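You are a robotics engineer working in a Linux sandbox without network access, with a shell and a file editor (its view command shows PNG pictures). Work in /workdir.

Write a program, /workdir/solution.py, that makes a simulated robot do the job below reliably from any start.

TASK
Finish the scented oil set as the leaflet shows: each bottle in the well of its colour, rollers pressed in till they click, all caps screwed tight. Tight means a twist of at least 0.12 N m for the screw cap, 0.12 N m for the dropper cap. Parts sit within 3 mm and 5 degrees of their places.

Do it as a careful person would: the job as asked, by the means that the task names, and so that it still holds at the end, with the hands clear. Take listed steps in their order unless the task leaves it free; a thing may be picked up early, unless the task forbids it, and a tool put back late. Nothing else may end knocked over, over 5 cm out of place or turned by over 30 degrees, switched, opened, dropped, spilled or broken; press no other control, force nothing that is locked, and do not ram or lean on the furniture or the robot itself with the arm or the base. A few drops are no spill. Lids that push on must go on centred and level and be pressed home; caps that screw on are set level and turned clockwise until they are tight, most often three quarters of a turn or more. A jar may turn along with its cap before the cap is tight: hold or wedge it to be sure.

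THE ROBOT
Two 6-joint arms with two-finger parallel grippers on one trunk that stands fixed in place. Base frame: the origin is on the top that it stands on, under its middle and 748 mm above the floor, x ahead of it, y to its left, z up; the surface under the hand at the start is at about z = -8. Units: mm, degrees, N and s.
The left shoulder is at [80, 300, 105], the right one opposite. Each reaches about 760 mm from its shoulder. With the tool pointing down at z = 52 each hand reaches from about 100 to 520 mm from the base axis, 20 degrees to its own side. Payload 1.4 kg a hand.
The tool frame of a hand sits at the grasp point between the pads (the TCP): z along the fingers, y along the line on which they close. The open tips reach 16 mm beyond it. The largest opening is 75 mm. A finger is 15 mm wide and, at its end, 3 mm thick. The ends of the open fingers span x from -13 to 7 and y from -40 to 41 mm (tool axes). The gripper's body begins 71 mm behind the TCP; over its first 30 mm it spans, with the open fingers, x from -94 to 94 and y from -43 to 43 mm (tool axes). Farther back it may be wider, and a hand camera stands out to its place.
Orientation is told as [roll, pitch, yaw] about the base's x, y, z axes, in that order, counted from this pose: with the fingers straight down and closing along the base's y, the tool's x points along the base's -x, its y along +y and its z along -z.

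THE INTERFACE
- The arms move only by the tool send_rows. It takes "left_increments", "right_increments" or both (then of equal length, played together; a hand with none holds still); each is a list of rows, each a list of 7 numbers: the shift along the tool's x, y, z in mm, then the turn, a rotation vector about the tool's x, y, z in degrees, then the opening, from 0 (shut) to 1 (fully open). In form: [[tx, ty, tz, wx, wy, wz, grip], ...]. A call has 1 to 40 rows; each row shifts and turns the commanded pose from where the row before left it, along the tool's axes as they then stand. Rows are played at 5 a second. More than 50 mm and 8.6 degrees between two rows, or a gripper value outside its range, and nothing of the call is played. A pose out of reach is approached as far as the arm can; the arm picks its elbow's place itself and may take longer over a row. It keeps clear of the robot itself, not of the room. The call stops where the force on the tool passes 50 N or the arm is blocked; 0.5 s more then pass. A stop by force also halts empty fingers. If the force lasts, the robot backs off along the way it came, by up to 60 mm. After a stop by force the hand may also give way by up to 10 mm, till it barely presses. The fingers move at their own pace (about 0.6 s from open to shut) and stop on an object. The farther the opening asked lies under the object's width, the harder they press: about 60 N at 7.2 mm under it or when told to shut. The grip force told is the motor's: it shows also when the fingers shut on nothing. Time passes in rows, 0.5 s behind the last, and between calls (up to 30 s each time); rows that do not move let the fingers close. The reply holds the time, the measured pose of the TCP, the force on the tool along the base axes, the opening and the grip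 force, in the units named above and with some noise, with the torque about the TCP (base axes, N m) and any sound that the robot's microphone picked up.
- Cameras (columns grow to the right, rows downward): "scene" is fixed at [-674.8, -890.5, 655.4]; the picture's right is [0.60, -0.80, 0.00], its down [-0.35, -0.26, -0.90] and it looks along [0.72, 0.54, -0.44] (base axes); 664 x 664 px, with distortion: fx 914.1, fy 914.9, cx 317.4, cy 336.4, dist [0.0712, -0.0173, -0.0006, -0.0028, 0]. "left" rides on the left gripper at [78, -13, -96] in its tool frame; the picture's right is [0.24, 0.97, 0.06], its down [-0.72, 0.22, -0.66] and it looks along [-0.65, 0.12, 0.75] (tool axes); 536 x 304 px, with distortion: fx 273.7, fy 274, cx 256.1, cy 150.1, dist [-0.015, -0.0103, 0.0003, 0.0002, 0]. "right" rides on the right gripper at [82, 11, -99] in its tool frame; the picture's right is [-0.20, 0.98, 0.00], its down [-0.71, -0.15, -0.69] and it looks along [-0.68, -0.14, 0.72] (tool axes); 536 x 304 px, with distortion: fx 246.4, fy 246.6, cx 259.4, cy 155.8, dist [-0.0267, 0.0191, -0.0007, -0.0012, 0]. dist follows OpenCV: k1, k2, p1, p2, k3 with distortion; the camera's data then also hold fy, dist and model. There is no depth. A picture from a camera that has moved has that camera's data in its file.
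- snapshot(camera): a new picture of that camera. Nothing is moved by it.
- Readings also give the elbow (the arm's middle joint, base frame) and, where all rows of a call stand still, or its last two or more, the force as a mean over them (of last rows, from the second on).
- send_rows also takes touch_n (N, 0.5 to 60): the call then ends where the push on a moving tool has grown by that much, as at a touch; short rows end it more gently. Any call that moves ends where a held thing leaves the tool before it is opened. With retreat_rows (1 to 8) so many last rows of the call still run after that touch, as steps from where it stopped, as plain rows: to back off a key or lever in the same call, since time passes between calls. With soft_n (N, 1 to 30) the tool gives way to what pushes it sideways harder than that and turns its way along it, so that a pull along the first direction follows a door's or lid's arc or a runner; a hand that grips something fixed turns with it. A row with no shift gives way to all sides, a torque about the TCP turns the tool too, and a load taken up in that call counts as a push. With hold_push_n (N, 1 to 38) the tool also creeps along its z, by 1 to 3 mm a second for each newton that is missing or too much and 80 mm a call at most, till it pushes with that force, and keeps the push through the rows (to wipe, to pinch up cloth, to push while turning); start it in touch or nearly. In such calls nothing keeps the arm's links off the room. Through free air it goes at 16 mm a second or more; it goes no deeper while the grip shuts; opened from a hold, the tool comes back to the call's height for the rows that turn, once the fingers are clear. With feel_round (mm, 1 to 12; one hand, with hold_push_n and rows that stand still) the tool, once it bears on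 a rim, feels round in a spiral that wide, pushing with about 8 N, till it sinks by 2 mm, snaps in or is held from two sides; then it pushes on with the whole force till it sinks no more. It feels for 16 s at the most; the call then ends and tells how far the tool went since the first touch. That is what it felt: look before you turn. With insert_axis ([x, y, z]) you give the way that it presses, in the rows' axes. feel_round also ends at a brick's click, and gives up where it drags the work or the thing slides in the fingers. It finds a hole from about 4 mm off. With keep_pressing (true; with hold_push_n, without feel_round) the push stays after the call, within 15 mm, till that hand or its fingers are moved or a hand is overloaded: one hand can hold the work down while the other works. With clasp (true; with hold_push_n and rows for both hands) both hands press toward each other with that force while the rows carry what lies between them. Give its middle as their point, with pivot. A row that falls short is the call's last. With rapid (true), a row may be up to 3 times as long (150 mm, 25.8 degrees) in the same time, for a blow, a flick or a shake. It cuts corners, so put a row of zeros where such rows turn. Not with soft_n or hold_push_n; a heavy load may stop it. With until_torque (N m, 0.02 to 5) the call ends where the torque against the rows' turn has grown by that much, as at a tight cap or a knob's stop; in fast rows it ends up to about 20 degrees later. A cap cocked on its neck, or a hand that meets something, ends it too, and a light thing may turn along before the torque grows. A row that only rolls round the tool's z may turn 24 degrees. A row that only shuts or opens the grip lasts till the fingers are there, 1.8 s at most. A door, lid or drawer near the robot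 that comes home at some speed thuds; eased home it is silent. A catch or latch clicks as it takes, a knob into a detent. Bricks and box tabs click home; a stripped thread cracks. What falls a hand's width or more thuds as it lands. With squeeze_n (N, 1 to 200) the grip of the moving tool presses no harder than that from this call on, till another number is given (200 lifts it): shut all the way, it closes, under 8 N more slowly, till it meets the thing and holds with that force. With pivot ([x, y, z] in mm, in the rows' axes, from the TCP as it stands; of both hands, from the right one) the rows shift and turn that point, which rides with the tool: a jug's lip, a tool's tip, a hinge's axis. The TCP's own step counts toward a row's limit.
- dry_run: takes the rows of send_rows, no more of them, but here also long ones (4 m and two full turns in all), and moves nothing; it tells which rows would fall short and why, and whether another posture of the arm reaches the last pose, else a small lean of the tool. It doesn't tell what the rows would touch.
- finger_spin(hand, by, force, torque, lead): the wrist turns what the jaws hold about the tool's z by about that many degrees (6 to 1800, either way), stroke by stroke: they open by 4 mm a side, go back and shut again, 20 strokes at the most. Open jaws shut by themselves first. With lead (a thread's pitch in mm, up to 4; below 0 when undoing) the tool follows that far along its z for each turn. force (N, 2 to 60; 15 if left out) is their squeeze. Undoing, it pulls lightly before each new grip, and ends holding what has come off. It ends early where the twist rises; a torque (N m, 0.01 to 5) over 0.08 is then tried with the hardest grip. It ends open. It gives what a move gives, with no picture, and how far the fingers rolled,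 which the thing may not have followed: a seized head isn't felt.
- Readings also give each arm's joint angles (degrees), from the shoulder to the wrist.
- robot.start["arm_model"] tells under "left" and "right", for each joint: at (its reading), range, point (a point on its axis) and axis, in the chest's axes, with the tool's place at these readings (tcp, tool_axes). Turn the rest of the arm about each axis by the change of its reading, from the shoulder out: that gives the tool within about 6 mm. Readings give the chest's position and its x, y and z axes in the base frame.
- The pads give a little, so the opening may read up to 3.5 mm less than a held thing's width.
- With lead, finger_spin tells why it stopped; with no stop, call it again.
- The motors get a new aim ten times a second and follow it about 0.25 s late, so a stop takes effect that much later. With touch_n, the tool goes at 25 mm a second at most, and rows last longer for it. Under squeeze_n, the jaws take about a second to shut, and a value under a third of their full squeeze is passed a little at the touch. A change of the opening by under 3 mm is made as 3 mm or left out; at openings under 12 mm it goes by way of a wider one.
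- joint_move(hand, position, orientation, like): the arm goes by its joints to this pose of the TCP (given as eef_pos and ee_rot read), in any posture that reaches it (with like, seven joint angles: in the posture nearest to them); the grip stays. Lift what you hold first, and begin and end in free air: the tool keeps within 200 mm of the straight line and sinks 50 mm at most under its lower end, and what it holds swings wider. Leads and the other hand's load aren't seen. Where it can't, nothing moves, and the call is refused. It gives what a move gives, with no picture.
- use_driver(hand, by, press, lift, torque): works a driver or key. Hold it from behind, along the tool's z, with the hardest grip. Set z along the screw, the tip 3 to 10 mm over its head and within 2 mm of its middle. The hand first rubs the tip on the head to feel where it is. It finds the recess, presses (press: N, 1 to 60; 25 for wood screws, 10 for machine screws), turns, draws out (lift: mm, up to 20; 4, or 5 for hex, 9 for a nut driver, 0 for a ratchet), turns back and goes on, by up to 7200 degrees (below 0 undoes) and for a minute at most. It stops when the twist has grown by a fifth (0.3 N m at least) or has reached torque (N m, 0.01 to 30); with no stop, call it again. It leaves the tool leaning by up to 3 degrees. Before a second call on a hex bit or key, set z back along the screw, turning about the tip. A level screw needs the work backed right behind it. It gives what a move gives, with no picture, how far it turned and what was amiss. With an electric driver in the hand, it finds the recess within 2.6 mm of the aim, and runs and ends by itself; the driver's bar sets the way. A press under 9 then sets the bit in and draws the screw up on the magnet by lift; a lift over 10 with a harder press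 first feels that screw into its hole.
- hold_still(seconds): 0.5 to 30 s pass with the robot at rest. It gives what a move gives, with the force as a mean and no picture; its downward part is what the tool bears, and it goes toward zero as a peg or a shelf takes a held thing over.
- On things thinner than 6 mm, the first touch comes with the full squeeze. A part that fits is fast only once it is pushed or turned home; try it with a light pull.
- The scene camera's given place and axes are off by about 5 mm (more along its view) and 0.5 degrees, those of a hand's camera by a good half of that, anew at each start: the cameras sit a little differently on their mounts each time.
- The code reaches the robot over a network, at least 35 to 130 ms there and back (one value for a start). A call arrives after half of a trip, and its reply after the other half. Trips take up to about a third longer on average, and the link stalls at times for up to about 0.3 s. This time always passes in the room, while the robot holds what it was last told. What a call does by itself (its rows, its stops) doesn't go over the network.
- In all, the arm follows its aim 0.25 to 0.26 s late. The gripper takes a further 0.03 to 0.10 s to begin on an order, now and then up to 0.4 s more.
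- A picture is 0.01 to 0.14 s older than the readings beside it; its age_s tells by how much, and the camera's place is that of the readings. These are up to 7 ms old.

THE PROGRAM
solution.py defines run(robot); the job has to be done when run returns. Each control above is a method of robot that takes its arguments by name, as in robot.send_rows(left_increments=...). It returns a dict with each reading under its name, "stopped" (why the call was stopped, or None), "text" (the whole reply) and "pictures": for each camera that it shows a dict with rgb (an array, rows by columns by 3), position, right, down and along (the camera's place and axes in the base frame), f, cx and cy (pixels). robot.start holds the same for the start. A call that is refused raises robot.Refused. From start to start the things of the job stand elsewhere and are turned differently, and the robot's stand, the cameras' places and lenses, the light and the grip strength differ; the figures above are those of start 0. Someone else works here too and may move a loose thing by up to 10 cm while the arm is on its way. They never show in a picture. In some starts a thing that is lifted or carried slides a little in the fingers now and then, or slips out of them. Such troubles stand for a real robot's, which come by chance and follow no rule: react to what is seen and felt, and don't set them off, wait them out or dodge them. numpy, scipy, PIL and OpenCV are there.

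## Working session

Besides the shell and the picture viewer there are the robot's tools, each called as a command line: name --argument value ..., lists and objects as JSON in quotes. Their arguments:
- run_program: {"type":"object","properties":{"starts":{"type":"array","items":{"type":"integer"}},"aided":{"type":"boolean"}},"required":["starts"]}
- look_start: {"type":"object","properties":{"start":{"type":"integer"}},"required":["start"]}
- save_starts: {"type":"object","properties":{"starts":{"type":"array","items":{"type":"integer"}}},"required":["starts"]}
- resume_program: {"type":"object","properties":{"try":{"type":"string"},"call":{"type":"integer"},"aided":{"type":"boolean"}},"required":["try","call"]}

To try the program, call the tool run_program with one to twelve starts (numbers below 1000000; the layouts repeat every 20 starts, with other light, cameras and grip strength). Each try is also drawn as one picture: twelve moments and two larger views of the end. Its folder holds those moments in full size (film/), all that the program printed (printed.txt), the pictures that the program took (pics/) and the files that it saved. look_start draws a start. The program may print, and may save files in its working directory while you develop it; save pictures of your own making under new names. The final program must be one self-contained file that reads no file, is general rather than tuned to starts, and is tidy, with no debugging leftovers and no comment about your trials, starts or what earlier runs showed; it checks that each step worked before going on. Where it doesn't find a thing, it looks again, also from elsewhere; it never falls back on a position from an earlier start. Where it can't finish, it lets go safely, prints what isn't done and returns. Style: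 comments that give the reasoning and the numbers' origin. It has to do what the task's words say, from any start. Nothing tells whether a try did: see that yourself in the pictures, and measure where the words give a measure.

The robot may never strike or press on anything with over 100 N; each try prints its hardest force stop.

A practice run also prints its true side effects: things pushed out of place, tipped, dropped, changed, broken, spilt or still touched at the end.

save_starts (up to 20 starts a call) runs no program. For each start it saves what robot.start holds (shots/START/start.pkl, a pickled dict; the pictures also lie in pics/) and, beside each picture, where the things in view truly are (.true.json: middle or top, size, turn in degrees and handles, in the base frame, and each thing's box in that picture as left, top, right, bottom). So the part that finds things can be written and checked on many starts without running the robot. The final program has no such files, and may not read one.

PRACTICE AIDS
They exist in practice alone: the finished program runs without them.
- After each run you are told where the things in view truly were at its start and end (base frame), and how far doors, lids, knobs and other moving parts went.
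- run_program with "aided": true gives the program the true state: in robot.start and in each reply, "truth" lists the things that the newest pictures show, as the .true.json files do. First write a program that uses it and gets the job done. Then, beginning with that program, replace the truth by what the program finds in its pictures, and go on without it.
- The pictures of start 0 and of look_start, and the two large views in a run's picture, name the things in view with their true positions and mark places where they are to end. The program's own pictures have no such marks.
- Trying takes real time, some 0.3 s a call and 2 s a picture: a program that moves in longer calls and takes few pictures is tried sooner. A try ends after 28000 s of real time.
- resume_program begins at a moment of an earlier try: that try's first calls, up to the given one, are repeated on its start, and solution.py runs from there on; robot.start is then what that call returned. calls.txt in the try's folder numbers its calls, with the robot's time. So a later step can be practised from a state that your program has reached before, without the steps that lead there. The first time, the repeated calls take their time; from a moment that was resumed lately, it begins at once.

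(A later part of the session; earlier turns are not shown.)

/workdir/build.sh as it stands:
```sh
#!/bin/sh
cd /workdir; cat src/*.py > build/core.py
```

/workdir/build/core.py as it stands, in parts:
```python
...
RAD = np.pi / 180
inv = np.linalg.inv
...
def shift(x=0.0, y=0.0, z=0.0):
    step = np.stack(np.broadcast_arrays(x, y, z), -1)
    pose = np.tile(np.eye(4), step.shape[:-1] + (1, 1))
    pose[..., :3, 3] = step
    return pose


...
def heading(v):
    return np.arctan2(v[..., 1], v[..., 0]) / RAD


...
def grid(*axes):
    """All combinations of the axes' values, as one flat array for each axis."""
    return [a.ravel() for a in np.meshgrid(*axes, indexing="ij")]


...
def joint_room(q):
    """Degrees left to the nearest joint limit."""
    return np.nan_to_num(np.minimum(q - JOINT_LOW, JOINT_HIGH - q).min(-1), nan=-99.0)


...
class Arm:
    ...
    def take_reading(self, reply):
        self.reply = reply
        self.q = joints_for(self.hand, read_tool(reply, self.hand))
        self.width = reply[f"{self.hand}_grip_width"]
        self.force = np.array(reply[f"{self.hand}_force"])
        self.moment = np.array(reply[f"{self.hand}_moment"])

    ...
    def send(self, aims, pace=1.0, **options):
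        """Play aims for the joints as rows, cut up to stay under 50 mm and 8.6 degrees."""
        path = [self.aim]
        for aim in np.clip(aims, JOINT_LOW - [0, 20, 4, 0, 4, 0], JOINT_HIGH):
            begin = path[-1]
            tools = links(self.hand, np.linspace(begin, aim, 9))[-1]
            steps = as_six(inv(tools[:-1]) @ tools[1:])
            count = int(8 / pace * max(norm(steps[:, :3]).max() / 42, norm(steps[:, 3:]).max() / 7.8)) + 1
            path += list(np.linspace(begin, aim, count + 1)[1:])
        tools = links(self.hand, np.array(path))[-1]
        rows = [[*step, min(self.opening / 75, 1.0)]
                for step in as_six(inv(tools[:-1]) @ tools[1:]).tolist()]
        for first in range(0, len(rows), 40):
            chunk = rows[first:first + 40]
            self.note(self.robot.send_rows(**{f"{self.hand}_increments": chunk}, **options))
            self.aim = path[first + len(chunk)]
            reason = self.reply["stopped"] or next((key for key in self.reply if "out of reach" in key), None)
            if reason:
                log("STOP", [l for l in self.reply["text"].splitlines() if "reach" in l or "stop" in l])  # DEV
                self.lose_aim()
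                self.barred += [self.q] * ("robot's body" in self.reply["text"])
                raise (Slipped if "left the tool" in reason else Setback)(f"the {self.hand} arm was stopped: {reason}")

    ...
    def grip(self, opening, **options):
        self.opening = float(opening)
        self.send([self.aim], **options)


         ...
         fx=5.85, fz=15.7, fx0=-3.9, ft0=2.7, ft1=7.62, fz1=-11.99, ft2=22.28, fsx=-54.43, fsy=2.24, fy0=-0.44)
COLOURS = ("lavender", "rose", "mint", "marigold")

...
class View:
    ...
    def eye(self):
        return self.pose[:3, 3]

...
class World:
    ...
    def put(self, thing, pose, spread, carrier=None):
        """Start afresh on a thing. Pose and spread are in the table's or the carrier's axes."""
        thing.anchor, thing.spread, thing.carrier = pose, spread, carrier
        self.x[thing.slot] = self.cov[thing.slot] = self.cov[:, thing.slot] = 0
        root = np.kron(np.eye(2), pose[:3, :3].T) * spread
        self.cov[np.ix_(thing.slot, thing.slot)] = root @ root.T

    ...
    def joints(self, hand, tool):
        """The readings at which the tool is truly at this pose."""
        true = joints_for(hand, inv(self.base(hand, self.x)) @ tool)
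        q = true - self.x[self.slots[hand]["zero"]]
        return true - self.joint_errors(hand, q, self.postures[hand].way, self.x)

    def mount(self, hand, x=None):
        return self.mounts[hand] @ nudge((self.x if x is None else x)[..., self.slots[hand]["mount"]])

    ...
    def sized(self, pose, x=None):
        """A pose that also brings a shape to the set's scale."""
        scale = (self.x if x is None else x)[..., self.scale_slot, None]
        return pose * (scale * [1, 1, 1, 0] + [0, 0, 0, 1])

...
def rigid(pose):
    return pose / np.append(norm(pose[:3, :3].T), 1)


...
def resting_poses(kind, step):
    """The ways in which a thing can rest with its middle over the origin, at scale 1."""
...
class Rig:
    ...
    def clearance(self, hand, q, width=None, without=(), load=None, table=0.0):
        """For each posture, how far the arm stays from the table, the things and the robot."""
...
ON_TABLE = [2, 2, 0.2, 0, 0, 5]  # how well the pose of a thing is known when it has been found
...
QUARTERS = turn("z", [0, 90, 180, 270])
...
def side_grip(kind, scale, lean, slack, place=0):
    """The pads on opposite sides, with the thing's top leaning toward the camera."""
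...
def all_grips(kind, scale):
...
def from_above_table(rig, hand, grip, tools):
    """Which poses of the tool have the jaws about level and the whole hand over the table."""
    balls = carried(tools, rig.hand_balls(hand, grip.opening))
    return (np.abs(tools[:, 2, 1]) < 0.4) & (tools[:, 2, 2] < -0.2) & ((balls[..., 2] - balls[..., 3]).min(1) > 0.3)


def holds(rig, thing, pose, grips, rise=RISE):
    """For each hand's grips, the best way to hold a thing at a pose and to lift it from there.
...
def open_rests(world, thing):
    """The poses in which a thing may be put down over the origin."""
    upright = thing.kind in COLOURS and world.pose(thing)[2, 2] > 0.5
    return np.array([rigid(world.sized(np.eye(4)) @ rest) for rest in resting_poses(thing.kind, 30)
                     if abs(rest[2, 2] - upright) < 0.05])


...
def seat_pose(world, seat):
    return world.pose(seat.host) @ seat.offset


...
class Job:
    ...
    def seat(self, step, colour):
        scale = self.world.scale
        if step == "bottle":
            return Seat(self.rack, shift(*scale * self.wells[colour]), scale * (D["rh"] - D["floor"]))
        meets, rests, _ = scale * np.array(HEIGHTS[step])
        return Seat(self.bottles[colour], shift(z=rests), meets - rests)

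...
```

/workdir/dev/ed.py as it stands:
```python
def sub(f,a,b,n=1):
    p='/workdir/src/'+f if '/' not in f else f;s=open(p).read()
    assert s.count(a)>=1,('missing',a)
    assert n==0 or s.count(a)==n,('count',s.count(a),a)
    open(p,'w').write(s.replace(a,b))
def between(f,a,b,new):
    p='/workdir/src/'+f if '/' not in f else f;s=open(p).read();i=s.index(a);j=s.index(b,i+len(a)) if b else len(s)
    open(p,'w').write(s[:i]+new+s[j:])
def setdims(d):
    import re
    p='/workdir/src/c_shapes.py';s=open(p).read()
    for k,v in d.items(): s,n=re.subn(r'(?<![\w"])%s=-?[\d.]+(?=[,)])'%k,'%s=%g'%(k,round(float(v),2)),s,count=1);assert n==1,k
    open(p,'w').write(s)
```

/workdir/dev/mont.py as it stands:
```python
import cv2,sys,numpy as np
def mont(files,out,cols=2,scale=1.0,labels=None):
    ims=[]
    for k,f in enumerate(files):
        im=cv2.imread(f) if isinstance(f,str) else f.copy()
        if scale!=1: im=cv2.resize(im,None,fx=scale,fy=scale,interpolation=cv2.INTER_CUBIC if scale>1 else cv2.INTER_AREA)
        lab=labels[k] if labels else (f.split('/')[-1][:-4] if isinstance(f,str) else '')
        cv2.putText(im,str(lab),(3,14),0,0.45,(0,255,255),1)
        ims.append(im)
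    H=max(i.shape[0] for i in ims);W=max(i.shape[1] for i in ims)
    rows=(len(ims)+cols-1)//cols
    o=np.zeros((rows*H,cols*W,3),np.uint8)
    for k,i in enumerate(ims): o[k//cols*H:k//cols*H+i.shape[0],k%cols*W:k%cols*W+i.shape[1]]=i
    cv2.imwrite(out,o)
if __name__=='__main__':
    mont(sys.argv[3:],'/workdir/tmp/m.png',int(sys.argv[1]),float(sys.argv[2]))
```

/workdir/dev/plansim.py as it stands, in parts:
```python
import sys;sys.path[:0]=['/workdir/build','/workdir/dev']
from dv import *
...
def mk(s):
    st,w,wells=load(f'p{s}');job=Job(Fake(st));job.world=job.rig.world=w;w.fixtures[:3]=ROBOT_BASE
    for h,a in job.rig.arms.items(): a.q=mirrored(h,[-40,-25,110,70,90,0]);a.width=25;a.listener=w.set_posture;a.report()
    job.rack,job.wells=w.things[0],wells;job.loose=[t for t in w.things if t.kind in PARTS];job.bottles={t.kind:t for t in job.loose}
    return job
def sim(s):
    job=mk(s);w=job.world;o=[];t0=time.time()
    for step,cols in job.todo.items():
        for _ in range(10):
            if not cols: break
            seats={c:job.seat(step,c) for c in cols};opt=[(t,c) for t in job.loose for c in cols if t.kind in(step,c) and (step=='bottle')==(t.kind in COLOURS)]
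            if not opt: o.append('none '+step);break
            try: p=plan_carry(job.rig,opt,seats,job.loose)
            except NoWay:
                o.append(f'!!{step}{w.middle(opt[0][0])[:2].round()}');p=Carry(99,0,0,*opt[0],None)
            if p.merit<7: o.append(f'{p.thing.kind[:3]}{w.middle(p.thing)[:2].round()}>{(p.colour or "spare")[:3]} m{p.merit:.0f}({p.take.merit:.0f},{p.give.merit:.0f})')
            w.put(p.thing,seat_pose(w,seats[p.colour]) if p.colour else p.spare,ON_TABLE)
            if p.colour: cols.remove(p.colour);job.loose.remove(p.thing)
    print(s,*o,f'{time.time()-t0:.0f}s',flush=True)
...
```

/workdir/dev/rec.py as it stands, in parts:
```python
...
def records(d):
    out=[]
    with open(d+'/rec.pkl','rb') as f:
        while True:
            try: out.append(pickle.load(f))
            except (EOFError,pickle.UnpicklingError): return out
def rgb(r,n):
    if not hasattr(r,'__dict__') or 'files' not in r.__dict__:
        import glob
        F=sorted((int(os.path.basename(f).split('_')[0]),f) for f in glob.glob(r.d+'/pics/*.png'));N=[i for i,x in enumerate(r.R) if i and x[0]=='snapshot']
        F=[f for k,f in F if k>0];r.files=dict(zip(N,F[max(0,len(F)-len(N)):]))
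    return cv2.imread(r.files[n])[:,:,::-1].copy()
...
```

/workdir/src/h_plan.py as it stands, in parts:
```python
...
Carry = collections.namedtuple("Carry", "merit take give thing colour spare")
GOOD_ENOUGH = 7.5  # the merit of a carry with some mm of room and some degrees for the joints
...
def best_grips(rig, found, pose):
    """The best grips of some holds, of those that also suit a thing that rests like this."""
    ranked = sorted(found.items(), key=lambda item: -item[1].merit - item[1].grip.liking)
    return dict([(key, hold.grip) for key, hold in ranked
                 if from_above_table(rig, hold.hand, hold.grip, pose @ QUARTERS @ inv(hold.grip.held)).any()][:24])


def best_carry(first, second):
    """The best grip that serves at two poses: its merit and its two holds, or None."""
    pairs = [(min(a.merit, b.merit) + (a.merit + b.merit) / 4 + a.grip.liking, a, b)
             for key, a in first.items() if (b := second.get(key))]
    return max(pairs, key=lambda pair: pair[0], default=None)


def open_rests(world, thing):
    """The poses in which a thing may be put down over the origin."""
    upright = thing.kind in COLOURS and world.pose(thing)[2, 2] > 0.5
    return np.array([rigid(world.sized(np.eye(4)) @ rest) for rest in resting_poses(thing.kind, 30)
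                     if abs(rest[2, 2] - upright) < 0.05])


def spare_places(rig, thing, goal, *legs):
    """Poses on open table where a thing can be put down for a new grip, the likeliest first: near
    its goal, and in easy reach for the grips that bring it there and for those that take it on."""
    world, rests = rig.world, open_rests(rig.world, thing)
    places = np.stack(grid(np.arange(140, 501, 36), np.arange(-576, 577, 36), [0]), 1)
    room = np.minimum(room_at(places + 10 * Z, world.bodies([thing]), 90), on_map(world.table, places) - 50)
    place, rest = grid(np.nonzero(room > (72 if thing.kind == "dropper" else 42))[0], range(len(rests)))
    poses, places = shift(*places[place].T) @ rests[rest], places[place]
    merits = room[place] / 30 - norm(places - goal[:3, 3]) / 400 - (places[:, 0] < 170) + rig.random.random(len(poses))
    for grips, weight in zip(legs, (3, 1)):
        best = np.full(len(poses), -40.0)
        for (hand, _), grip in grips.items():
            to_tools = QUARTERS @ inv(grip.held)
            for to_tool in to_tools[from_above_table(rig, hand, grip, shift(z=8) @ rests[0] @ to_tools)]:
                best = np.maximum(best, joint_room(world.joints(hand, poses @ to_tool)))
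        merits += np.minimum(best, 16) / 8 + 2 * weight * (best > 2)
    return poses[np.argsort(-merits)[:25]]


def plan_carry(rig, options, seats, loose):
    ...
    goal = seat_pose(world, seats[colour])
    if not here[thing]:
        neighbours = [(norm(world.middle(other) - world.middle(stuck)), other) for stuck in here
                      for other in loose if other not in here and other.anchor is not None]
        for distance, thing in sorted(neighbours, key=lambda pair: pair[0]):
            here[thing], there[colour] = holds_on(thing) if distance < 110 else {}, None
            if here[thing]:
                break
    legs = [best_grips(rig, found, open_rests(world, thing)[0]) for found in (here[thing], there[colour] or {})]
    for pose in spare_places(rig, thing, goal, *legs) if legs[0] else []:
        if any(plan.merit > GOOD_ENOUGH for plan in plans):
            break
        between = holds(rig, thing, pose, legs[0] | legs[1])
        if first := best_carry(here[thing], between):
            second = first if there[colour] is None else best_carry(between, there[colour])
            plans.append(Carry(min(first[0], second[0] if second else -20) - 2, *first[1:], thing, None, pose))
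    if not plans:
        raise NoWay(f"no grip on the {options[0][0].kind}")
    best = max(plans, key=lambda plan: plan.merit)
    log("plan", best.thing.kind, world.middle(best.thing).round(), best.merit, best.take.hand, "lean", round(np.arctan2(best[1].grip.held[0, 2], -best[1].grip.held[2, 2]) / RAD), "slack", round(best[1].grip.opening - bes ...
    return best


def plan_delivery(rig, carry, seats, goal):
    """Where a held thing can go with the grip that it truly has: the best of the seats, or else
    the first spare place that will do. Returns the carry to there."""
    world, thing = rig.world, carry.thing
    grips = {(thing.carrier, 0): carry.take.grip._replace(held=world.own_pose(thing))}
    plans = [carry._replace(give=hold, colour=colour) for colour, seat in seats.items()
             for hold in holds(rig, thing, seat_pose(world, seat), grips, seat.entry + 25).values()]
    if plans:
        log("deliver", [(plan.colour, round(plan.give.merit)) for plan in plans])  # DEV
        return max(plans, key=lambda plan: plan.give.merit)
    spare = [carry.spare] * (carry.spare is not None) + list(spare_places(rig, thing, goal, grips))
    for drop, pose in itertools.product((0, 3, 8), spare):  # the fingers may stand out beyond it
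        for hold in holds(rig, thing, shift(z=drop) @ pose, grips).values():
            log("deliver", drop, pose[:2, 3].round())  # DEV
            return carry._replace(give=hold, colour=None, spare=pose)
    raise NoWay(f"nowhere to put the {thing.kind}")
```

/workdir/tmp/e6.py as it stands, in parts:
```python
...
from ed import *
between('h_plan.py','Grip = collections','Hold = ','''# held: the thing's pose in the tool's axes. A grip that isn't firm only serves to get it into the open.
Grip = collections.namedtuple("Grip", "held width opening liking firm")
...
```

```bash
cd /workdir; cat > tmp/p3.py <<'E'
import sys;sys.path[:0]=['/workdir/dev']
from plansim import *
job=mk(12);w=job.world;rig=job.rig
ln=lambda g:round(np.arctan2(g.held[0,2],-g.held[2,2])/RAD)
for k in ('rose','marigold','cap','roller','dropper'):
    t=job.bottles[k];G=all_grips(k,w.scale);R=open_rests(w,t)[0]
    print(k,sorted({ln(g) for (h,i),g in G.items() if h=='left' and g.firm and from_above_table(rig,h,g,R@QUARTERS@inv(g.held)).any()}))
print(w.mount('left').round(2))
for k in ('lavender','mint','marigold',None):
    t=job.bottles['rose'];G=all_grips('rose',w.scale);seat=job.seat('bottle','rose');P=seat_pose(w,seat)
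    T=holds(rig,t,P,{a:b for a,b in G.items() if b.firm},seat.entry+25)
    print(sorted({(h.hand[0],ln(h.grip),int(heading(h.spin[:3,0]))) for h in T.values()}))
    if k: w.put(job.bottles[k],seat_pose(w,job.seat('bottle',k)),ON_TABLE)
for lean in (-58,-52,-46,46,52):
  for sp in QUARTERS:
    g=side_grip('rose',w.scale,lean,11);T=shift(z=[0,10,25,45])@P@sp@inv(g.held);q=w.joints('left',T)
    if joint_room(q).max()>-20: print(lean,heading(sp[:3,0]),q[0].round(),joint_room(q).round(),rig.clearance('left',q,g.opening,[t],table=-4).round())
E
python3 tmp/p3.py
```

```text
rose [-135, -120, -105, -100, -90, -80, -72, -64, -60, -58, 46, 52, 58, 60, 64, 72, 80, 90, 100, 105, 120]
marigold [-135, -120, -105, -100, -90, -80, -72, -64, -60, -58, -52, 46, 52, 58, 60, 64, 72, 80, 90, 100, 105, 120]
cap [-135, -120, -105, -90, -72, -64, -58, 46, 52, 58, 64, 72, 90, 105, 120]
roller [-135, -120, -105, -90, -72, -64, -58, 46, 52, 58, 64, 72, 90, 105, 120]
dropper [-135, -120, -105, -90, -72, -64, -58, 46, 52, 58, 64, 72, 90, 105, 120]
[[  0.24  -0.7   -0.67  82.19]
 [  0.97   0.15   0.2  -17.29]
 [ -0.04  -0.7    0.72 -97.08]
 [  0.     0.     0.     1.  ]]
[('l', -40, 90), ('l', -30, 90), ('l', -20, 0), ('l', -15, 0), ('l', 0, 0), ('l', 15, 90), ('l', 20, -90), ('l', 30, -90), ('l', 40, -90)]
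[('l', -40, 90), ('l', -30, 90), ('l', -20, 0), ('l', -15, 0), ('l', 0, 0), ('l', 15, -90), ('l', 15, 90), ('l', 20, -90), ('l', 30, -90), ('l', 40, -90)]
[('l', -40, 90), ('l', -30, 90), ('l', -20, 0), ('l', -15, 0), ('l', 0, 0), ('l', 15, 90), ('l', 20, -90), ('l', 30, -90), ('l', 40, -90)]
[('l', -30, -90), ('l', -20, 0), ('l', -15, 0), ('l', 0, 0), ('l', 15, 90), ('l', 20, -90), ('l', 30, 90), ('l', 40, 90)]
-58 0.0 [ 11. -50. 167.  11.  96.   2.] [-2. -0.  3.  8.] [ 8.  9. 10.  1.]
-58 90.0 [ -21.   15.  118.   85.   37. -131.] [-14. -14. -14. -14.] [-25. -25. -25. -12.]
-58 -90.00000000000001 [ 32.  20. 112.  93. 136. 136.] [-20. -20. -20. -20.] [ 1. 11. 17. 29.]
-52 0.0 [ 10. -44. 162.  16.  95.   3.] [ 3.  5.  9. 13.] [10.  8.  1. -5.]
-52 90.0 [ -18.   10.  119.   80.   41. -123.] [-7. -6. -6. -6.] [-25. -25. -16.  -8.]
-52 -90.00000000000001 [ 30.  15. 114.  88. 133. 129.] [-12. -12. -12. -12.] [ 8. 17. 24. 34.]
-46 0.0 [  9. -38. 156.  22.  94.   3.] [ 9. 11. 14. 19.] [ 5.  0. -4. -6.]
-46 90.0 [ -15.    6.  120.   76.   45. -116.] [1. 1. 1. 1.] [-25. -16.  -9.   4.]
-46 -90.00000000000001 [ 27.  11. 116.  83. 130. 122.] [-5. -5. -5. -6.] [14. 22. 28. 35.]
46 90.0 [ 38.  26. 113.  78. 125. -46.] [ 9.  7.  4. -1.] [-1. -1.  7. 12.]
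46 -90.00000000000001 [-27.  21. 119.  72.  49.  49.] [15. 13.  9.  5.] [-26. -25. -12.  -3.]
52 90.0 [ 39.  31. 111.  81. 128. -41.] [ 5.  3.  0. -4.] [-10.  -2.   1.  12.]
52 -90.00000000000001 [-29.  26. 118.  75.  46.  44.] [12. 10.  7.  2.] [-38. -28. -24. -11.]
```

```bash
cd /workdir; cat > tmp/e.py <<'E'
import sys;sys.path[:0]=['/workdir/dev']
from ed import *
f='h_plan.py'
between(f,'def open_rests(','    places = np.stack(grid(np.arange(140','''def open_rests(world, thing):
    """The sets of poses in which a thing may be put down: lying, and upright if it has a wide foot."""
    rests = np.array([rigid(world.sized(np.eye(4)) @ rest) for rest in resting_poses(thing.kind, 30)])
    ups = (0,) if thing.kind in ("roller", "dropper") else (1, 0)
    return [rests[np.abs(rests[:, 2, 2] - up) < 0.05] for up in ups]


def spare_places(rig, thing, rests, goal, *legs):
    """Poses on open table where a thing can be put down for a new grip, the likeliest first: near
    its goal, and in easy reach for the grips that bring it there and for those that take it on."""
    world = rig.world
''')
sub(f,'[:25]]','[:16]]')
between(f,'    legs = [best_grips','    if not plans:','''    tipping = {key: grip for key, grip in firm.items() if -0.72 < grip.held[2, 2] < -0.5}  # from lying to upright
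    for rests in open_rests(world, thing):
        bring, fetch = best_grips(rig, here[thing], rests[0]), best_grips(rig, there[colour] or {}, rests[0]) or tipping
        for pose in spare_places(rig, thing, rests, goal, bring, fetch) if bring else []:
            if any(plan.merit > GOOD_ENOUGH for plan in plans):
                break
            between = holds(rig, thing, pose, bring | fetch)
            if first := best_carry(here[thing], between):
                second = first if there[colour] is None else best_carry(between, there[colour])
                onward = second[0] if second else len(between.keys() & fetch.keys()) / 4 - 20
                plans.append(Carry(min(first[0], onward) - 2, *first[1:], thing, None, pose))
''')
sub(f,'''    spare = [carry.spare] * (carry.spare is not None) + list(spare_places(rig, thing, goal, grips))
''','''    spare = [] if carry.spare is None else [carry.spare]
    spare += [pose for rests in open_rests(world, thing) for pose in spare_places(rig, thing, rests, goal, grips)]
''')
E
python3 tmp/e.py; sed -i 's/for _ in range(10)/for _ in range(16)/' dev/plansim.py; sed -i 's/if p.merit<7: /if p.merit<7 or not p.colour: /' dev/plansim.py; ./build.sh; export OMP_NUM_THREADS=1; (python3 dev/plansim.py sim "[12,0,14]" | cut -c1-600 &  python3 dev/plansim.py sim "[1,9,2]" | cut -c1-600; wait)
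```

```text
12 mar[330. 434.]>spa m8(6,6) ros[375. 593.]>spa m-20(6,6) ros[212. 540.]>spa m8(6,6) lav[438. 556.]>spa m7(6,6) min[436. 237.]>spa m-20(6,6) min[428. 324.]>spa m8(6,7) rol[385. -22.]>spa m7(6,6) none roller dro[288.  77.]>spa m10(6,6) 43s
0 rol[ 212. -377.]>ros m5(2,5) rol[ 182. -249.]>spa m7(6,6) cap[ 300. -223.]>spa m8(6,6) dro[ 338. -334.]>spa m10(6,6) 47s
14 rol[376. -16.]>spa m7(6,6) dro[ 227. -283.]>spa m10(6,6) 38s
1 rol[149.  34.]>spa m9(6,6) rol[ 386. -259.]>spa m6(5,6) cap[  22. -172.]>spa m2(3,6) 52s
9 rol[390.  86.]>spa m4(5,6) rol[348. -85.]>spa m2(3,6) cap[116. -76.]>spa m9(5,6) cap[388.   6.]>spa m8(5,6) dro[ 374. -300.]>spa m7(6,6) 55s
2 lav[320. 555.]>spa m8(6,6) rol[442. 186.]>spa m8(6,5) cap[127.  28.]>spa m8(6,6) 33s
```

```bash
cd /workdir; dev/use
```

```text
(no output)
```

run_program --starts '[24,28,30,31,33,22]' --aided true

```text
start 24: the program ran to its end; ended at 2387 s after 1608 calls; force stops 0; side effects: none; picture: runs/030_start24/film.png
truly, at the start (base frame, mm): lavender oil bottle middle [437.0, 23.0, 31.0], turned 21.0 degrees; rose oil bottle middle [342.0, 124.0, 31.0], turned 13.0 degrees; mint oil bottle middle [158.0, -18.0, 31.0], turned -41.0 degrees; marigold oil bottle middle [252.0, 286.0, 33.0], turned -78.0 degrees; roller insert middle [239.0, -41.0, 4.0], turned 31.0 degrees; screw cap middle [401.0, -280.0, 8.0], turned 154.0 degrees; roller insert middle [348.0, -115.0, 4.0], turned -98.0 degrees; screw cap middle [344.0, -206.0, 8.0], turned -59.0 degrees; roller insert middle [424.0, -212.0, 4.0], turned -165.0 degrees; screw cap middle [433.0, -144.0, 8.0], turned 144.0 degrees; dropper cap middle [401.0, -470.0, 9.0], turned -157.0 degrees; leaflet middle [598.0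, -114.0, 119.0], turned -103.0 degrees; mint jar middle [630.0, -487.0, 72.0], turned -48.0 degrees; camomile jar middle [693.0, 372.0, 72.0], turned -21.0 degrees; lavender jar middle [574.0, -637.0, 63.0], turned -45.0 degrees
truly, at the end (base frame, mm): lavender oil bottle middle [302.0, 35.0, 37.0], turned 85.0 degrees; rose oil bottle middle [300.0, -26.0, 37.0], turned -5.0 degrees; mint oil bottle middle [298.0, -87.0, 37.0], turned -94.0 degrees; marigold oil bottle middle [295.0, -148.0, 39.0], turned -94.0 degrees; screw cap middle [302.0, 35.0, 75.0], turned -4.0 degrees; screw cap middle [298.0, -87.0, 75.0], turned 36.0 degrees; screw cap middle [300.0, -26.0, 75.0], turned -80.0 degrees; dropper cap middle [295.0, -148.0, 62.0], turned -50.0 degrees; lavender jar middle [574.0, -637.0, 63.0], turned -45.0 degrees; mint jar middle [630.0, -487.0, 72.0], turned -48.0 degrees
{} 1770

start 28: the program ran to its end; ended at 2386 s after 1500 calls; force stops 0; side effects: none; picture: runs/030_start28/film.png
truly, at the start (base frame, mm): lavender oil bottle middle [345.0, 114.0, 31.0], turned 124.0 degrees; mint oil bottle middle [219.0, -15.0, 31.0], turned -128.0 degrees; marigold oil bottle middle [340.0, 265.0, 33.0], turned 150.0 degrees; screw cap middle [518.0, -331.0, 10.0], turned 15.0 degrees; roller insert middle [388.0, -46.0, 6.0], turned -54.0 degrees; screw cap middle [430.0, -168.0, 10.0], turned 136.0 degrees; roller insert middle [401.0, -82.0, 6.0], turned -62.0 degrees; screw cap middle [479.0, -286.0, 10.0], turned -109.0 degrees; dropper cap middle [233.0, -318.0, 11.0], turned 120.0 degrees; leaflet middle [582.0, 49.0, 140.0], turned -80.0 degrees; camomile jar middle [525.0, 570.0, 73.0], turned -6.0 degrees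; mint jar middle [716.0, -278.0, 73.0], turned -98.0 degrees; lavender jar middle [711.0, -460.0, 69.0], turned -13.0 degrees
truly, at the end (base frame, mm): lavender oil bottle middle [272.0, 97.0, 37.0], turned -170.0 degrees; rose oil bottle middle [284.0, 42.0, 37.0], turned 100.0 degrees; mint oil bottle middle [296.0, -13.0, 37.0], turned -170.0 degrees; marigold oil bottle middle [308.0, -68.0, 39.0], turned 100.0 degrees; screw cap middle [296.0, -13.0, 72.0], turned 165.0 degrees; screw cap middle [284.0, 42.0, 72.0], turned -140.0 degrees; dropper cap middle [308.0, -68.0, 60.0], turned -139.0 degrees
{} 1805

start 30: the program ran to its end; ended at 2241 s after 1451 calls; force stops 0; side effects: none; picture: runs/030_start30/film.png
truly, at the start (base frame, mm): lavender oil bottle middle [255.0, 235.0, 27.0], turned 10.0 degrees; rose oil bottle middle [319.0, 339.0, 27.0], turned 52.0 degrees; mint oil bottle middle [399.0, 252.0, 27.0], turned 139.0 degrees; marigold oil bottle middle [455.0, 400.0, 28.0], turned -13.0 degrees; roller insert middle [247.0, -318.0, 1.0], turned 64.0 degrees; screw cap middle [282.0, -129.0, 5.0], turned -19.0 degrees; roller insert middle [273.0, -78.0, 1.0], turned -137.0 degrees; screw cap middle [206.0, 87.0, 5.0], turned -159.0 degrees; roller insert middle [224.0, -81.0, 1.0], turned 156.0 degrees; screw cap middle [453.0, -19.0, 5.0], turned -117.0 degrees; dropper cap middle [427.0, -319.0, 6.0], turned -45.0 degrees; leaflet middle [618.0, 139.0, 131.0], turned -86.0 degrees; lavender jar middle [618.0, -433.0, 57.0], turned -55.0 degrees; mint jar middle [703.0, -341.0, 68.0], turned -145.0 degrees; camomile jar middle [672.0, 576.0, 68.0], turned -111.0 degrees
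truly, at the end (base frame, mm): lavender oil bottle middle [313.0, 189.0, 32.0], turned -2.0 degrees; rose oil bottle middle [312.0, 132.0, 32.0], turned 86.0 degrees; mint oil bottle middle [312.0, 76.0, 32.0], turned 177.0 degrees; marigold oil bottle middle [311.0, 19.0, 34.0], turned -3.0 degrees; screw cap middle [312.0, 76.0, 68.0], turned 22.0 degrees; screw cap middle [313.0, 189.0, 68.0], turned -32.0 degrees; screw cap middle [312.0, 132.0, 68.0], turned -26.0 degrees; dropper cap middle [311.0, 19.0, 55.0], turned -53.0 degrees; lavender jar middle [618.0, -433.0, 57.0], turned -55.0 degrees
{} 1641

start 31: the program ran to its end; ended at 2409 s after 1597 calls; force stops 0; side effects: none; picture: runs/030_start31/film.png
truly, at the start (base frame, mm): lavender oil bottle middle [346.0, 248.0, 30.0], turned -150.0 degrees; rose oil bottle middle [183.0, 106.0, 30.0], turned -112.0 degrees; mint oil bottle middle [440.0, 162.0, 30.0], turned -85.0 degrees; marigold oil bottle middle [397.0, 414.0, 32.0], turned -177.0 degrees; roller insert middle [238.0, -26.0, 4.0], turned 109.0 degrees; screw cap middle [141.0, -59.0, 8.0], turned 67.0 degrees; screw cap middle [328.0, -85.0, 8.0], turned -110.0 degrees; roller insert middle [375.0, -142.0, 4.0], turned -119.0 degrees; screw cap middle [452.0, -21.0, 8.0], turned -170.0 degrees; dropper cap middle [185.0, 45.0, 9.0], turned 175.0 degrees; leaflet middle [642.0, 191.0, 133.0], turned -79.0 degrees; lavender jar middle [723.0, -386.0, 64.0], turned -15.0 degrees; camomile jar middle [562.0, 633.0, 66.0], turned -51.0 degrees; mint jar middle [779.0, -274.0, 66.0], turned -49.0 degrees
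truly, at the end (base frame, mm): lavender oil bottle middle [313.0, 182.0, 36.0], turned -83.0 degrees; rose oil bottle middle [321.0, 125.0, 36.0], turned -82.0 degrees; mint oil bottle middle [330.0, 66.0, 36.0], turned -82.0 degrees; marigold oil bottle middle [338.0, 9.0, 38.0], turned 96.0 degrees; screw cap middle [330.0, 66.0, 73.0], turned -68.0 degrees; screw cap middle [321.0, 125.0, 73.0], turned -105.0 degrees; screw cap middle [313.0, 182.0, 73.0], turned -66.0 degrees; dropper cap middle [338.0, 9.0, 60.0], turned -76.0 degrees; camomile jar middle [562.0, 633.0, 66.0], turned -51.0 degrees
{} 1749

start 33: the program ran to its end; ended at 589 s after 335 calls; force stops 0; side effects: none; picture: runs/030_start33/film.png
truly, at the start (base frame, mm): lavender oil bottle middle [317.0, 72.0, 33.0], turned -40.0 degrees; rose oil bottle middle [246.0, 342.0, 33.0], turned -104.0 degrees; marigold oil bottle middle [358.0, 463.0, 36.0], turned 43.0 degrees; roller insert middle [116.0, 80.0, 5.0], turned 119.0 degrees; screw cap middle [391.0, -173.0, 9.0], turned 33.0 degrees; roller insert middle [299.0, 3.0, 5.0], turned 72.0 degrees; screw cap middle [391.0, 45.0, 9.0], turned -56.0 degrees; roller insert middle [217.0, -183.0, 5.0], turned -104.0 degrees; screw cap middle [279.0, -140.0, 9.0], turned 93.0 degrees; dropper cap middle [105.0, -101.0, 10.0], turned -125.0 degrees; leaflet middle [524.0, 150.0, 138.0], turned -72.0 degrees; lavender jar middle [703.0, -386.0, 64.0], turned -13.0 degrees; mint jar middle [724.0, -228.0, 73.0], turned -109.0 degrees; camomile jar middle [465.0, 707.0, 73.0], turned -22.0 degrees
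truly, at the end (base frame, mm): lavender oil bottle middle [202.0, 187.0, 40.0], turned 15.0 degrees; rose oil bottle middle [219.0, 124.0, 40.0], turned -75.0 degrees; mint oil bottle middle [236.0, 62.0, 40.0], turned 15.0 degrees; marigold oil bottle middle [358.0, 463.0, 36.0], turned 43.0 degrees; roller insert middle [116.0, 80.0, 5.0], turned 119.0 degrees; roller insert middle [299.0, 3.0, 5.0], turned 72.0 degrees; screw cap middle [391.0, 45.0, 9.0], turned -56.0 degrees; roller insert middle [217.0, -183.0, 5.0], turned -104.0 degrees; screw cap middle [229.0, -94.0, 9.0], turned -104.0 degrees; dropper cap middle [105.0, -101.0, 10.0], turned -125.0 degrees; camomile jar middle [465.0, 707.0, 73.0], turned -22.0 degrees; leaflet middle [524.0, 150.0, 138.0], turned -72.0 degrees
cut
{'bottle': ['marigold'], 'roller': ['lavender', 'rose', 'mint'], 'cap': ['lavender', 'rose', 'mint'], 'dropper': ['marigold']} 449

start 22: the program ran to its end; ended at 1753 s after 1172 calls; force stops 0; side effects: scent rose cap is still touched; picture: runs/030_start22/film.png
truly, at the start (base frame, mm): lavender oil bottle middle [334.0, 563.0, 26.0], turned -44.0 degrees; rose oil bottle middle [277.0, 344.0, 26.0], turned 138.0 degrees; mint oil bottle middle [286.0, 281.0, 26.0], turned -166.0 degrees; marigold oil bottle middle [415.0, 230.0, 28.0], turned -53.0 degrees; roller insert middle [121.0, -115.0, -1.0], turned -95.0 degrees; screw cap middle [283.0, 207.0, 3.0], turned 170.0 degrees; roller insert middle [456.0, 177.0, -1.0], turned 8.0 degrees; screw cap middle [137.0, 27.0, 3.0], turned -146.0 degrees; roller insert middle [214.0, 231.0, -1.0], turned 175.0 degrees; screw cap middle [431.0, -232.0, 3.0], turned -9.0 degrees; dropper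 cap middle [427.0, -69.0, 6.0], turned 26.0 degrees; lavender jar middle [594.0, -385.0, 58.0], turned -111.0 degrees; mint jar middle [665.0, -238.0, 65.0], turned -88.0 degrees; leaflet middle [687.0, 166.0, 136.0], turned -98.0 degrees
truly, at the end (base frame, mm): lavender oil bottle middle [367.0, 292.0, 32.0], turned -6.0 degrees; rose oil bottle middle [360.0, 233.0, 32.0], turned 174.0 degrees; mint oil bottle middle [355.0, 174.0, 120.0], turned 57.0 degrees; marigold oil bottle middle [347.0, 115.0, 34.0], turned -6.0 degrees; screw cap middle [283.0, 207.0, 3.0], turned 170.0 degrees; roller insert middle [360.0, 233.0, 68.0], turned 149.0 degrees; screw cap middle [357.0, 173.0, 157.0], turned -41.0 degrees; roller insert middle [367.0, 292.0, 68.0], turned 131.0 degrees; screw cap middle [431.0, -232.0, 3.0], turned -9.0 degrees; dropper cap middle [427.0, -69.0, 6.0], turned 26.0 degrees; leaflet middle [687.0, 166.0, 136.0], turned -98.0 degrees; lavender jar middle [594.0, -385.0, 58.0], turned -111.0 degrees
cut
{'cap': ['lavender', 'rose', 'mint'], 'dropper': ['marigold']} 1456
```

```bash
cd /workdir; dev/sm 030 | cut -c1-1100; dev/lg 030_start33 300 340 | tail -8 | cut -c1-200
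```

```text
030_start22 199:lav>lav l0 m14 h-0.3 247:ros>ros l0 m14 h-0.2 296:mar>mar l0 m14 309:!left stopped: stopped in 323:mar>mar l0 m14 h0.6 369:min>min l0 m14 419:!mint doesn't go in taps22 taps2 h0.2 466:rol>min r-72 m11 taps1 h-0.2 543:rol>lav l-72 m11 h-0.1 623:rol>spare l90 m9 673:rol>ros l-58 m11 h-0.3 747:cap>min r-72 m10 h0.0 910:!cap isn't where 932:cap>lav l-72 m9 934:!left stopped: left hand 945:cap>lav l-72 m10 1053:!cap doesn't go in taps1 1109:!cap doesn't go in taps22
030_start24 192:min>min r0 m14 h-0.1 239:lav>lav l-15 m13 h-0.2 294:ros>ros l-15 m13 h-0.2 344:mar>mar r-46 m12 348:!right stopped: right hand 360:mar>mar l-30 m12 h0.9 412:rol>min r46 m9 h-0.2 490:rol>spare r152 m7 530:rol>lav l52 m11 h-0.2 612:rol>spare r-105 m9 657:rol>ros l-64 m11 h-0.5 736:cap>spare r-105 m8 784:cap>ros l-64 m11 h1.0 h-5.7 948:cap>spare r-120 m8 997:cap>lav l52 m10 h0.2 h-7.0 1153:cap>spare r152 m8 1225:cap>min r46 m10 h0.4 h-4.3 1389:!mint bottle's cap is tight too h-5.2 h-5.4 1420:dro>mar r64 m12 h-0.8 h-7.6
030_start28 198:min>min r0 m14 h-0.1 247:lav>lav l0 m13 h-0.4 298:ros>ros l0 m13 h-0.1 341:mar>mar l-15 m13 h0.5 388:rol>lav l64 m11 h-0.2 469:rol>min r64 m11 h-0.2 550:rol>ros r72 m10 h-0.6 634:cap>min r52 m11 691:!cap doesn't go in taps22 825:cap>min l-64 m13 830:!cap isn't where 843:cap>min l-72 m14 h-0.7 h-5.3 997:cap>ros r-72 m9 taps1 h-0.8 h-5.0 1152:cap>spare r-105 m10 1191:cap>lav l46 m12 h-0.6 h-6.2 1337:dro>mar r-58 m12 h-1.8 h-7.0
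030_start30 188:ros>ros l0 m14 h-0.1 236:lav>lav l0 m14 h-0.1 279:min>min l0 m14 h0.1 325:mar>mar l-15 m13 h0.5 375:rol>ros r-64 m11 437:!roller doesn't go in taps22 h-0.1 512:rol>lav l64 m11 h0.1 600:rol>spare l-90 m9 636:rol>ros l-64 m11 h-0.3 714:cap>ros r-64 m12 h0.1 h-5.6 871:cap>ros l58 m9 h0.3 h-6.0 1032:cap>spare l105 m8 1077:cap>lav l-58 m10 h0.3 h-5.3 1241:dro>spare r180 m8 1280:dro>mar r46 m12 h-0.7 h-7.2
030_start31 232:lav>lav l0 m14 h-0.0 279:ros>ros l0 m14 h-0.3 322:mar>mar l-15 m13 h0.8 367:min>min l-15 m13 h-0.6 415:rol>min r64 m11 439:!right stopped: stopped in 465:rol>min l-58 m12 h-0.1 548:rol>spare l152 m5 582:rol>ros l-58 m11 h-0.4 724:rol>spare l90 m9 774:rol>lav l72 m11 h-0.1 849:cap>min r64 m8 h-1.6 h-5.3 997:cap>spare r-135 m8 1040:cap>ros l-58 m10 h-1.5 h-5.2 1246:cap>spare r-120 m8 1289:cap>lav l-58 m10 taps1 h-1.5 h-5.5 1434:dro>mar r72 m9 h-2.7 h-7.7
030_start33 198:lav>lav l0 m14 h-0.5 240:ros>ros l0 m14 h-0.0 288:min>min l15 m13 h0.1 335:!no grip on marigold
331 left mint [.41 .47 .74] 156 0 [.05 -.02 -.11 0. 0. .38]
333 left mint [.26 .45 .32] 152 1 [.33 .07 .2 0. 0. .19]
335 measure bottle mint .12
335 CHECKPOINT JOB bottle real 448 cpu 64
335 PRINT Setback: no grip on the marigold
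335 SETBACK no grip on the marigold
335 CHECKPOINT JOB bottle real 449 cpu 65
335 CHECKPOINT END real 449 cpu 65
```

```bash
cd /workdir; dev/lg 030_start22 800 935 | grep -v "lower\|finger" | cut -c1-170 | tail -52; dev/tr 030_start22 cap 800 | cut -c1-600; dev/tr 030_start22 mint 800 | cut -c1-600
```

```text
802 left cap [.46 .56 .69] 117 0 [.04 -.01 -.02 0. -0. -.01]
804 left cap [.49 .62 .62] 117 0 [.04 -.02 -.03 0. -0. -0.]
804 settle 0 [.12 -.52 -1.46 .32 -.17 -.17]
806 left cap [.45 .59 .58] 117 1 [.01 -.03 -.03 0. -0. -.01]
808 settle 2 [-.09 .07 -.48 .07 -.3 -.33]
819 stroke 0 240 21.8 .07 
824 settle 1 [.04 -.34 .17 -.32 -.09 -.3]
835 stroke 240 240 21.8 .07 
839 settle 0 [.81 .54 -.11 .04 .13 .18]
850 stroke 480 240 22.0 .07 
856 settle 2 [-.02 .32 -.03 .23 .08 -1.44]
867 stroke 720 240 21.8 .06 
871 settle 0 [.74 -.03 .39 -.16 .01 -.11]
882 stroke 960 240 22.0 .06 
887 settle 1 [.23 -.55 .39 .38 -.24 -.85]
899 stroke 1200 86 22.0 .06 [-3 -1 2 -3 0 1 -1 -3 0 3 3 3 4 0 -3 3 13 14 16 12 12 13 18 38] 
904 left mint [.03 .1 .06] 132 0 [0. 0. 0. 0. 0. -0.]
904 left cap [.07 .17 .19] 118 0 [-0. 0. 0. 0. 0. -0.]
906 left mint [.03 .11 .06] 133 0 [0. 0. 0. 0. 0. -0.]
906 left cap [.15 .21 .48] 118 0 [-0. 0. 0. 0. 0. -0.]
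908 left mint [.03 .1 .08] 131 0 [0. 0. 0. 0. 0. -0.]
908 left cap [.15 .23 .42] 118 0 [-0. 0. 0. 0. 0. -0.]
910 left mint [.05 .23 .05] 126 0 [0. 0. 0. 0. 0. -0.]
910 left cap [.03 .14 .06] 118 0 [-0. 0. 0. 0. 0. -0.]
910 PRINT Setback: the cap isn't where it was
910 SETBACK the cap isn't where it was
912 CHECKPOINT JOB cap real 1017 cpu 104
914 confirm cap [340. 183. 12.] [0. 0. .64] 0 [-16. -16. -1.] -8
926 confirm cap [446. 293. 11.] [.43 .46 .86] 142 [0. 0. 0.] 52
928 confirm cap [446. 293. 11.] [.59 .64 .84] 130 [0. 1. 0.] 54
930 confirm cap [446. 293. 11.] [.53 .6 .78] 118 [0. 0. 0.] 54
930 left cap [.55 .62 .78] 118 0 [-.02 -.24 .43 -.19 -0. 0.]
930 left cap [.57 .65 .77] 130 0 [-.01 .14 .06 .09 -0. -0.]
930 left cap [.43 .47 .84] 143 0 [-.03 0. -.08 .08 -0. -0.]
932 plan cap [446. 293. 11.] 9.47 left lean -72 slack 11 w 23 5.2 4.34 4 lavender
934 STOP ["left hand out of reach, approached as far as the arm can: row 1 (row 1: the arm can't take that pose from this posture; short by .0 mm and 
934 PRINT Setback: the left arm was stopped: left hand out of reach, approached as far as the arm can
934 SETBACK the left arm was stopped: left hand out of reach, approached as far as the arm can
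4-1130x238 [283,207,3] t90; 4-1130x238 [431,-232,3] t90; 4-1130x238 [427,-69,6] t97; 771-1128x6 [354,176,104] t2; 774-1130x3 [354,174,94] t2; 795-806x5 [353,175,76] t0; 904-955x19 [463,283,4] t90; 962-967x4 [262,-28,107] t78; 973-974x2 [356,275,107] t7; 983-992x2 [357,278,99] t14; 1060-1065x4 [268,-33,108] t66; 1116-1121x4 [230,8,114] t71
4-1130x46 [665,-238,65] t0; 384-1128x8 [354,176,64] t2; 462-806x71 [354,174,32] t0; 904-955x19 [440,253,4] t90; 962-967x4 [236,-53,99] t78; 973-974x2 [357,270,70] t8; 983-992x2 [359,270,62] t14; 1060-1065x4 [302,-36,93] t66; 1076-1130x2 [352,174,56] t2; 1116-1121x4 [212,-22,102] t71
```

```bash
cd /workdir; sed -n 1,60p dev/dv.py | cut -c1-220 | grep -n "def \|class " ; cat dev/rec.py | cut -c1-200 | head -30; cat tmp/h3.py; cat tmp/v3.py
```

```text
8:class DimWorld(World):
10:    def setup(s,keys,mean,cov):
13:    def edge_rows(s,view,shape,pose,others,change,reach,found_at):
24:def alt(keys):
28:def setD(d):
30:def overlay(w,view,bodies=None,s=2,crop=None):
40:def postures(r,cmd=None):
47:def replay(d,fn,stop=10**9):
56:def parts(rig,hand,q,width=None,without=(),load=None):
"""Recorder / replayer for development."""
import os
os.environ.setdefault('OPENBLAS_NUM_THREADS','1')
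import pickle,time,shutil,cv2,numpy as np
class Rec:
    def __init__(s,robot):
        s.r=robot;s.Refused=robot.Refused;s.start=robot.start;s.f=open('rec.pkl','wb');s.n=0;s.truth=robot.start.get('truth');s.wait=0
        pickle.dump(robot.start,s.f)
    def __getattr__(s,name):
        if name.startswith('_'): raise AttributeError(name)
        def call(**k):
            t=time.time()
            try: r=getattr(s.r,name)(**k)
            except s.Refused as e:
                s.n+=1;pickle.dump((name,k,str(e)),s.f);s.f.flush();raise
            s.wait+=time.time()-t;s.n+=1;o=dict(r)
            if r.get('pictures'): o['pictures']={c:{a:b for a,b in p.items() if a!='rgb'} for c,p in r['pictures'].items()};s.truth=r.get('truth')
            else: o.pop('truth',None)
            pickle.dump((name,k,o),s.f);s.f.flush();return r
        return call
    def __getstate__(s): return {'n':s.n}
def records(d):
    out=[]
    with open(d+'/rec.pkl','rb') as f:
        while True:
            try: out.append(pickle.load(f))
            except (EOFError,pickle.UnpicklingError): return out
def rgb(r,n):
    if not hasattr(r,'__dict__') or 'files' not in r.__dict__:
        import glob
import sys;sys.path[:0]=['/workdir/build','/workdir/dev']
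from dv import *
R=Run(sys.argv[1]);rig=R.ck(int(sys.argv[2])).rig;h=sys.argv[3]
for n in eval(sys.argv[4]):
    r=R.R[n][2]
    for k,a in rig.arms.items(): a.take_reading(r);a.report()
    a=rig.arms[h];T=rig.world.tool(h);B=np.concatenate(rig.arm_balls(h,a.q,a.width)[1:]);g=gap_to_bodies(B[:,None],rig.world.bodies());t=B[:,2]-B[:,3]
    F,M=T[:3,:3].T@a.force,T[:3,:3].T@a.moment
    print(n,'q',a.q.round(),'F',a.force,'line(tool)',(np.cross(F,M)/(F@F)*1000).round(),unit(F),'| body',g.min().round(1),apply(inv(T),B[g.argmin(),:3]).round(),B[g.argmin()].round(),'table',t.min().round(1),apply(inv(T),B[t.argmin(),:3]).round(),'cam',rig.world.camera(h)[:3,3].round(),'robot',[rig.gap_to_robot(h,a.q[None],a.width,None,x).round() for x in (0,1)],[l for l in r['text'].splitlines() if 'reach' in l][:1])
import sys;sys.path[:0]=['/workdir/build','/workdir/dev']
from dv import *
"""v3 half RUN:n,n[:kind] ..."""
half=float(sys.argv[1]);C=[]
for a in sys.argv[2:]:
    a=a.split(':');R=Run(a[0])
    for n in map(int,a[1].split(',')):
        n=max(k for k in R.V if k<=n)
        if len(a)>2: p=np.array(eval(a[2]),float) if ',' in a[2] else a[2] if a[2] in SIDE else apply([x for x in R.V[n][1] if x[0]==a[2]][0][1],68*Z*(a[2] in COLOURS))
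        else: k=[x for x in R.V[n][1] if x[2]][0];p=apply(k[1],SHAPES[k[0]].bounds.corners[:,2].min()*Z*.6)
        C.append((R,n,p))
o=min(260,1400//len(C))
cv2.imwrite('tmp/a.png',np.vstack([np.hstack([R.crop(n,p,half,o,ov) for R,n,p in C]) for ov in (0,1)]))
```

```bash
cd /workdir; grep -n "class Run" -A22 dev/dv.py | cut -c1-220
```

```text
90:class Run:
91-    """Views of a run as last entered, by call number."""
92-    def __init__(s,d):
93-        s.d=d if '/' in d else '/workdir/runs/'+d;s.R=records(s.d);s.V={}
94-        with open(s.d+'/views.pkl','rb') as f:
95-            while True:
96-                try: n,v,t=pickle.load(f);s.V[n]=(v,t)
97-                except (EOFError,pickle.UnpicklingError): break
98-        s.log=[l.rstrip() for l in open(s.d+'/log.txt')]
99-    def view(s,n):
100-        v=View.__new__(View);v.__dict__.update(s.V[n][0]);v.rgb=rgb(s,n);v.things=s.V[n][1];return v
101-    def world(s,n):
102-        class W:
103-            def bodies(_): return [(SHAPES[k],p) for k,p,c in s.V[n][1]]
104-        return W()
105-    def crop(s,n,p=None,half=40,out=300,over=True):
106-        v=s.view(n)
107-        if p is None: p=v.hands[2 if v.hand=='left' else 5][1][:3]@[0,0,25,1]
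108-        if isinstance(p,str): p=v.hands[2 if p=='left' else 5][1][:3]@[0,0,20,1]
109-        im=crop(v,p,half,out,s.world(n) if over else None);cv2.putText(im,str(n),(3,14),0,.45,(0,255,255));return im
110-    def full(s,n,sc=1):
111-        im=cv2.resize(rgb(s,n)[::-1,::-1,::-1],None,fx=sc,fy=sc,interpolation=cv2.INTER_AREA);cv2.putText(im,str(n),(3,14),0,.45,(0,255,255));return im
112-    def ck(s,n=None):
```

```bash
cd /workdir; cat > dev/cl <<'E'
#!/usr/bin/env python3
"""cl RUN hand from to: calls with pose, width, force"""
import sys;sys.path[:0]=['/workdir/dev']
from rec import *
R=records('/workdir/runs/'+sys.argv[1]);h=sys.argv[2]
for n in range(int(sys.argv[3]),int(sys.argv[4])+1):
    name,k,r=R[n]
    if name=='snapshot' or isinstance(r,str): continue
    rows=k.get(h+'_increments')
    if rows is None and k.get('hand')!=h: continue
    print(n,name[:4],len(rows or []),rows and round(rows[-1][6]*75,1),*[str(r[h+'_'+x]).replace(', ',' ') for x in('eef_pos','ee_rot','grip_width','grasp_force','force','moment')],r.get('heard') or '',(r['stopped'] or '')[:90])
E
chmod +x dev/cl; dev/cl 030_start22 left 896 903; dev/cl 030_start22 right 896 903
```

```text
896 send 1 0.0 [355.5 167.7 81.8] [-1.9 -4.3 17.5] 22.0 50.1 [4.0 -0.6 5.3] [0.13 0.18 0.18]  
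897 send 1 0.0 [355.1 168.2 81.3] [-1.6 -4.3 15.4] 22.0 50.9 [-3.4 -0.1 1.1] [0.07 0.0 0.19]  
898 send 1 0.0 [355.4 167.7 81.2] [-1.6 -4.4 13.6] 22.0 49.7 [-1.2 1.6 2.1] [0.08 0.08 0.24]  
899 send 1 0.0 [355.2 167.7 81.1] [-1.5 -4.3 12.2] 22.0 51.2 [-3.5 0.3 0.6] [0.13 0.05 0.44]  
900 send 1 0.0 [355.6 167.9 81.9] [-1.5 -4.4 12.6] 22.0 50.5 [-0.6 0.1 0.6] [0.12 0.03 0.06]  
901 send 1 31.0 [355.6 167.5 82.1] [-1.6 -4.3 12.6] 30.8 0.1 [-0.7 0.4 0.5] [0.04 0.01 0.03]  
902 send 8 31.0 [356.3 168.8 135.3] [-1.6 -4.3 12.5] 30.8 0.0 [-2.4 0.6 -2.4] [-0.02 -0.06 0.0]  
903 send 8 31.0 [321.9 129.3 141.6] [32.7 -24.6 -13.0] 30.8 0.0 [-0.5 2.8 0.0] [-0.01 0.03 0.01]  
```

```bash
cd /workdir; cat > solution.py <<'E'
import sys;sys.path[:0]=['/workdir/dev']
from rec import *
def run(robot):
    R=records('/workdir/runs/030_start22')
    def show(n):
        T=robot.snapshot(camera='left')['truth']+robot.snapshot(camera='scene')['truth']
        print(n,[(t['name'][:9],t.get('centre')) for t in T if 'mint oil' in t['name']])
    show(899)
    for n in range(900,904):
        name,k,r=R[n];r=getattr(robot,name)(**k);print(r['left_eef_pos'],r.get('heard'));show(n)
E
python3 - <<'E'
import sys;sys.path[:0]=['/workdir/dev']
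from rec import *
R=records('/workdir/runs/030_start22');print(R[904][2]['truth'][0]);print([R[n][2]['t'] for n in range(896,904)])
E
```

```text
{'name': 'lavender oil bottle', 'centre': [366.0, 292.0, 32.0], 'size': [24.0, 24.0, 67.0], 'yaw': -6.0, 'tilt': 0, 'foot_top_z': [-2.0, 65.0]}
[1349.5, 1350.2, 1351.0, 1351.8, 1352.5, 1353.5, 1355.6, 1357.9]
```

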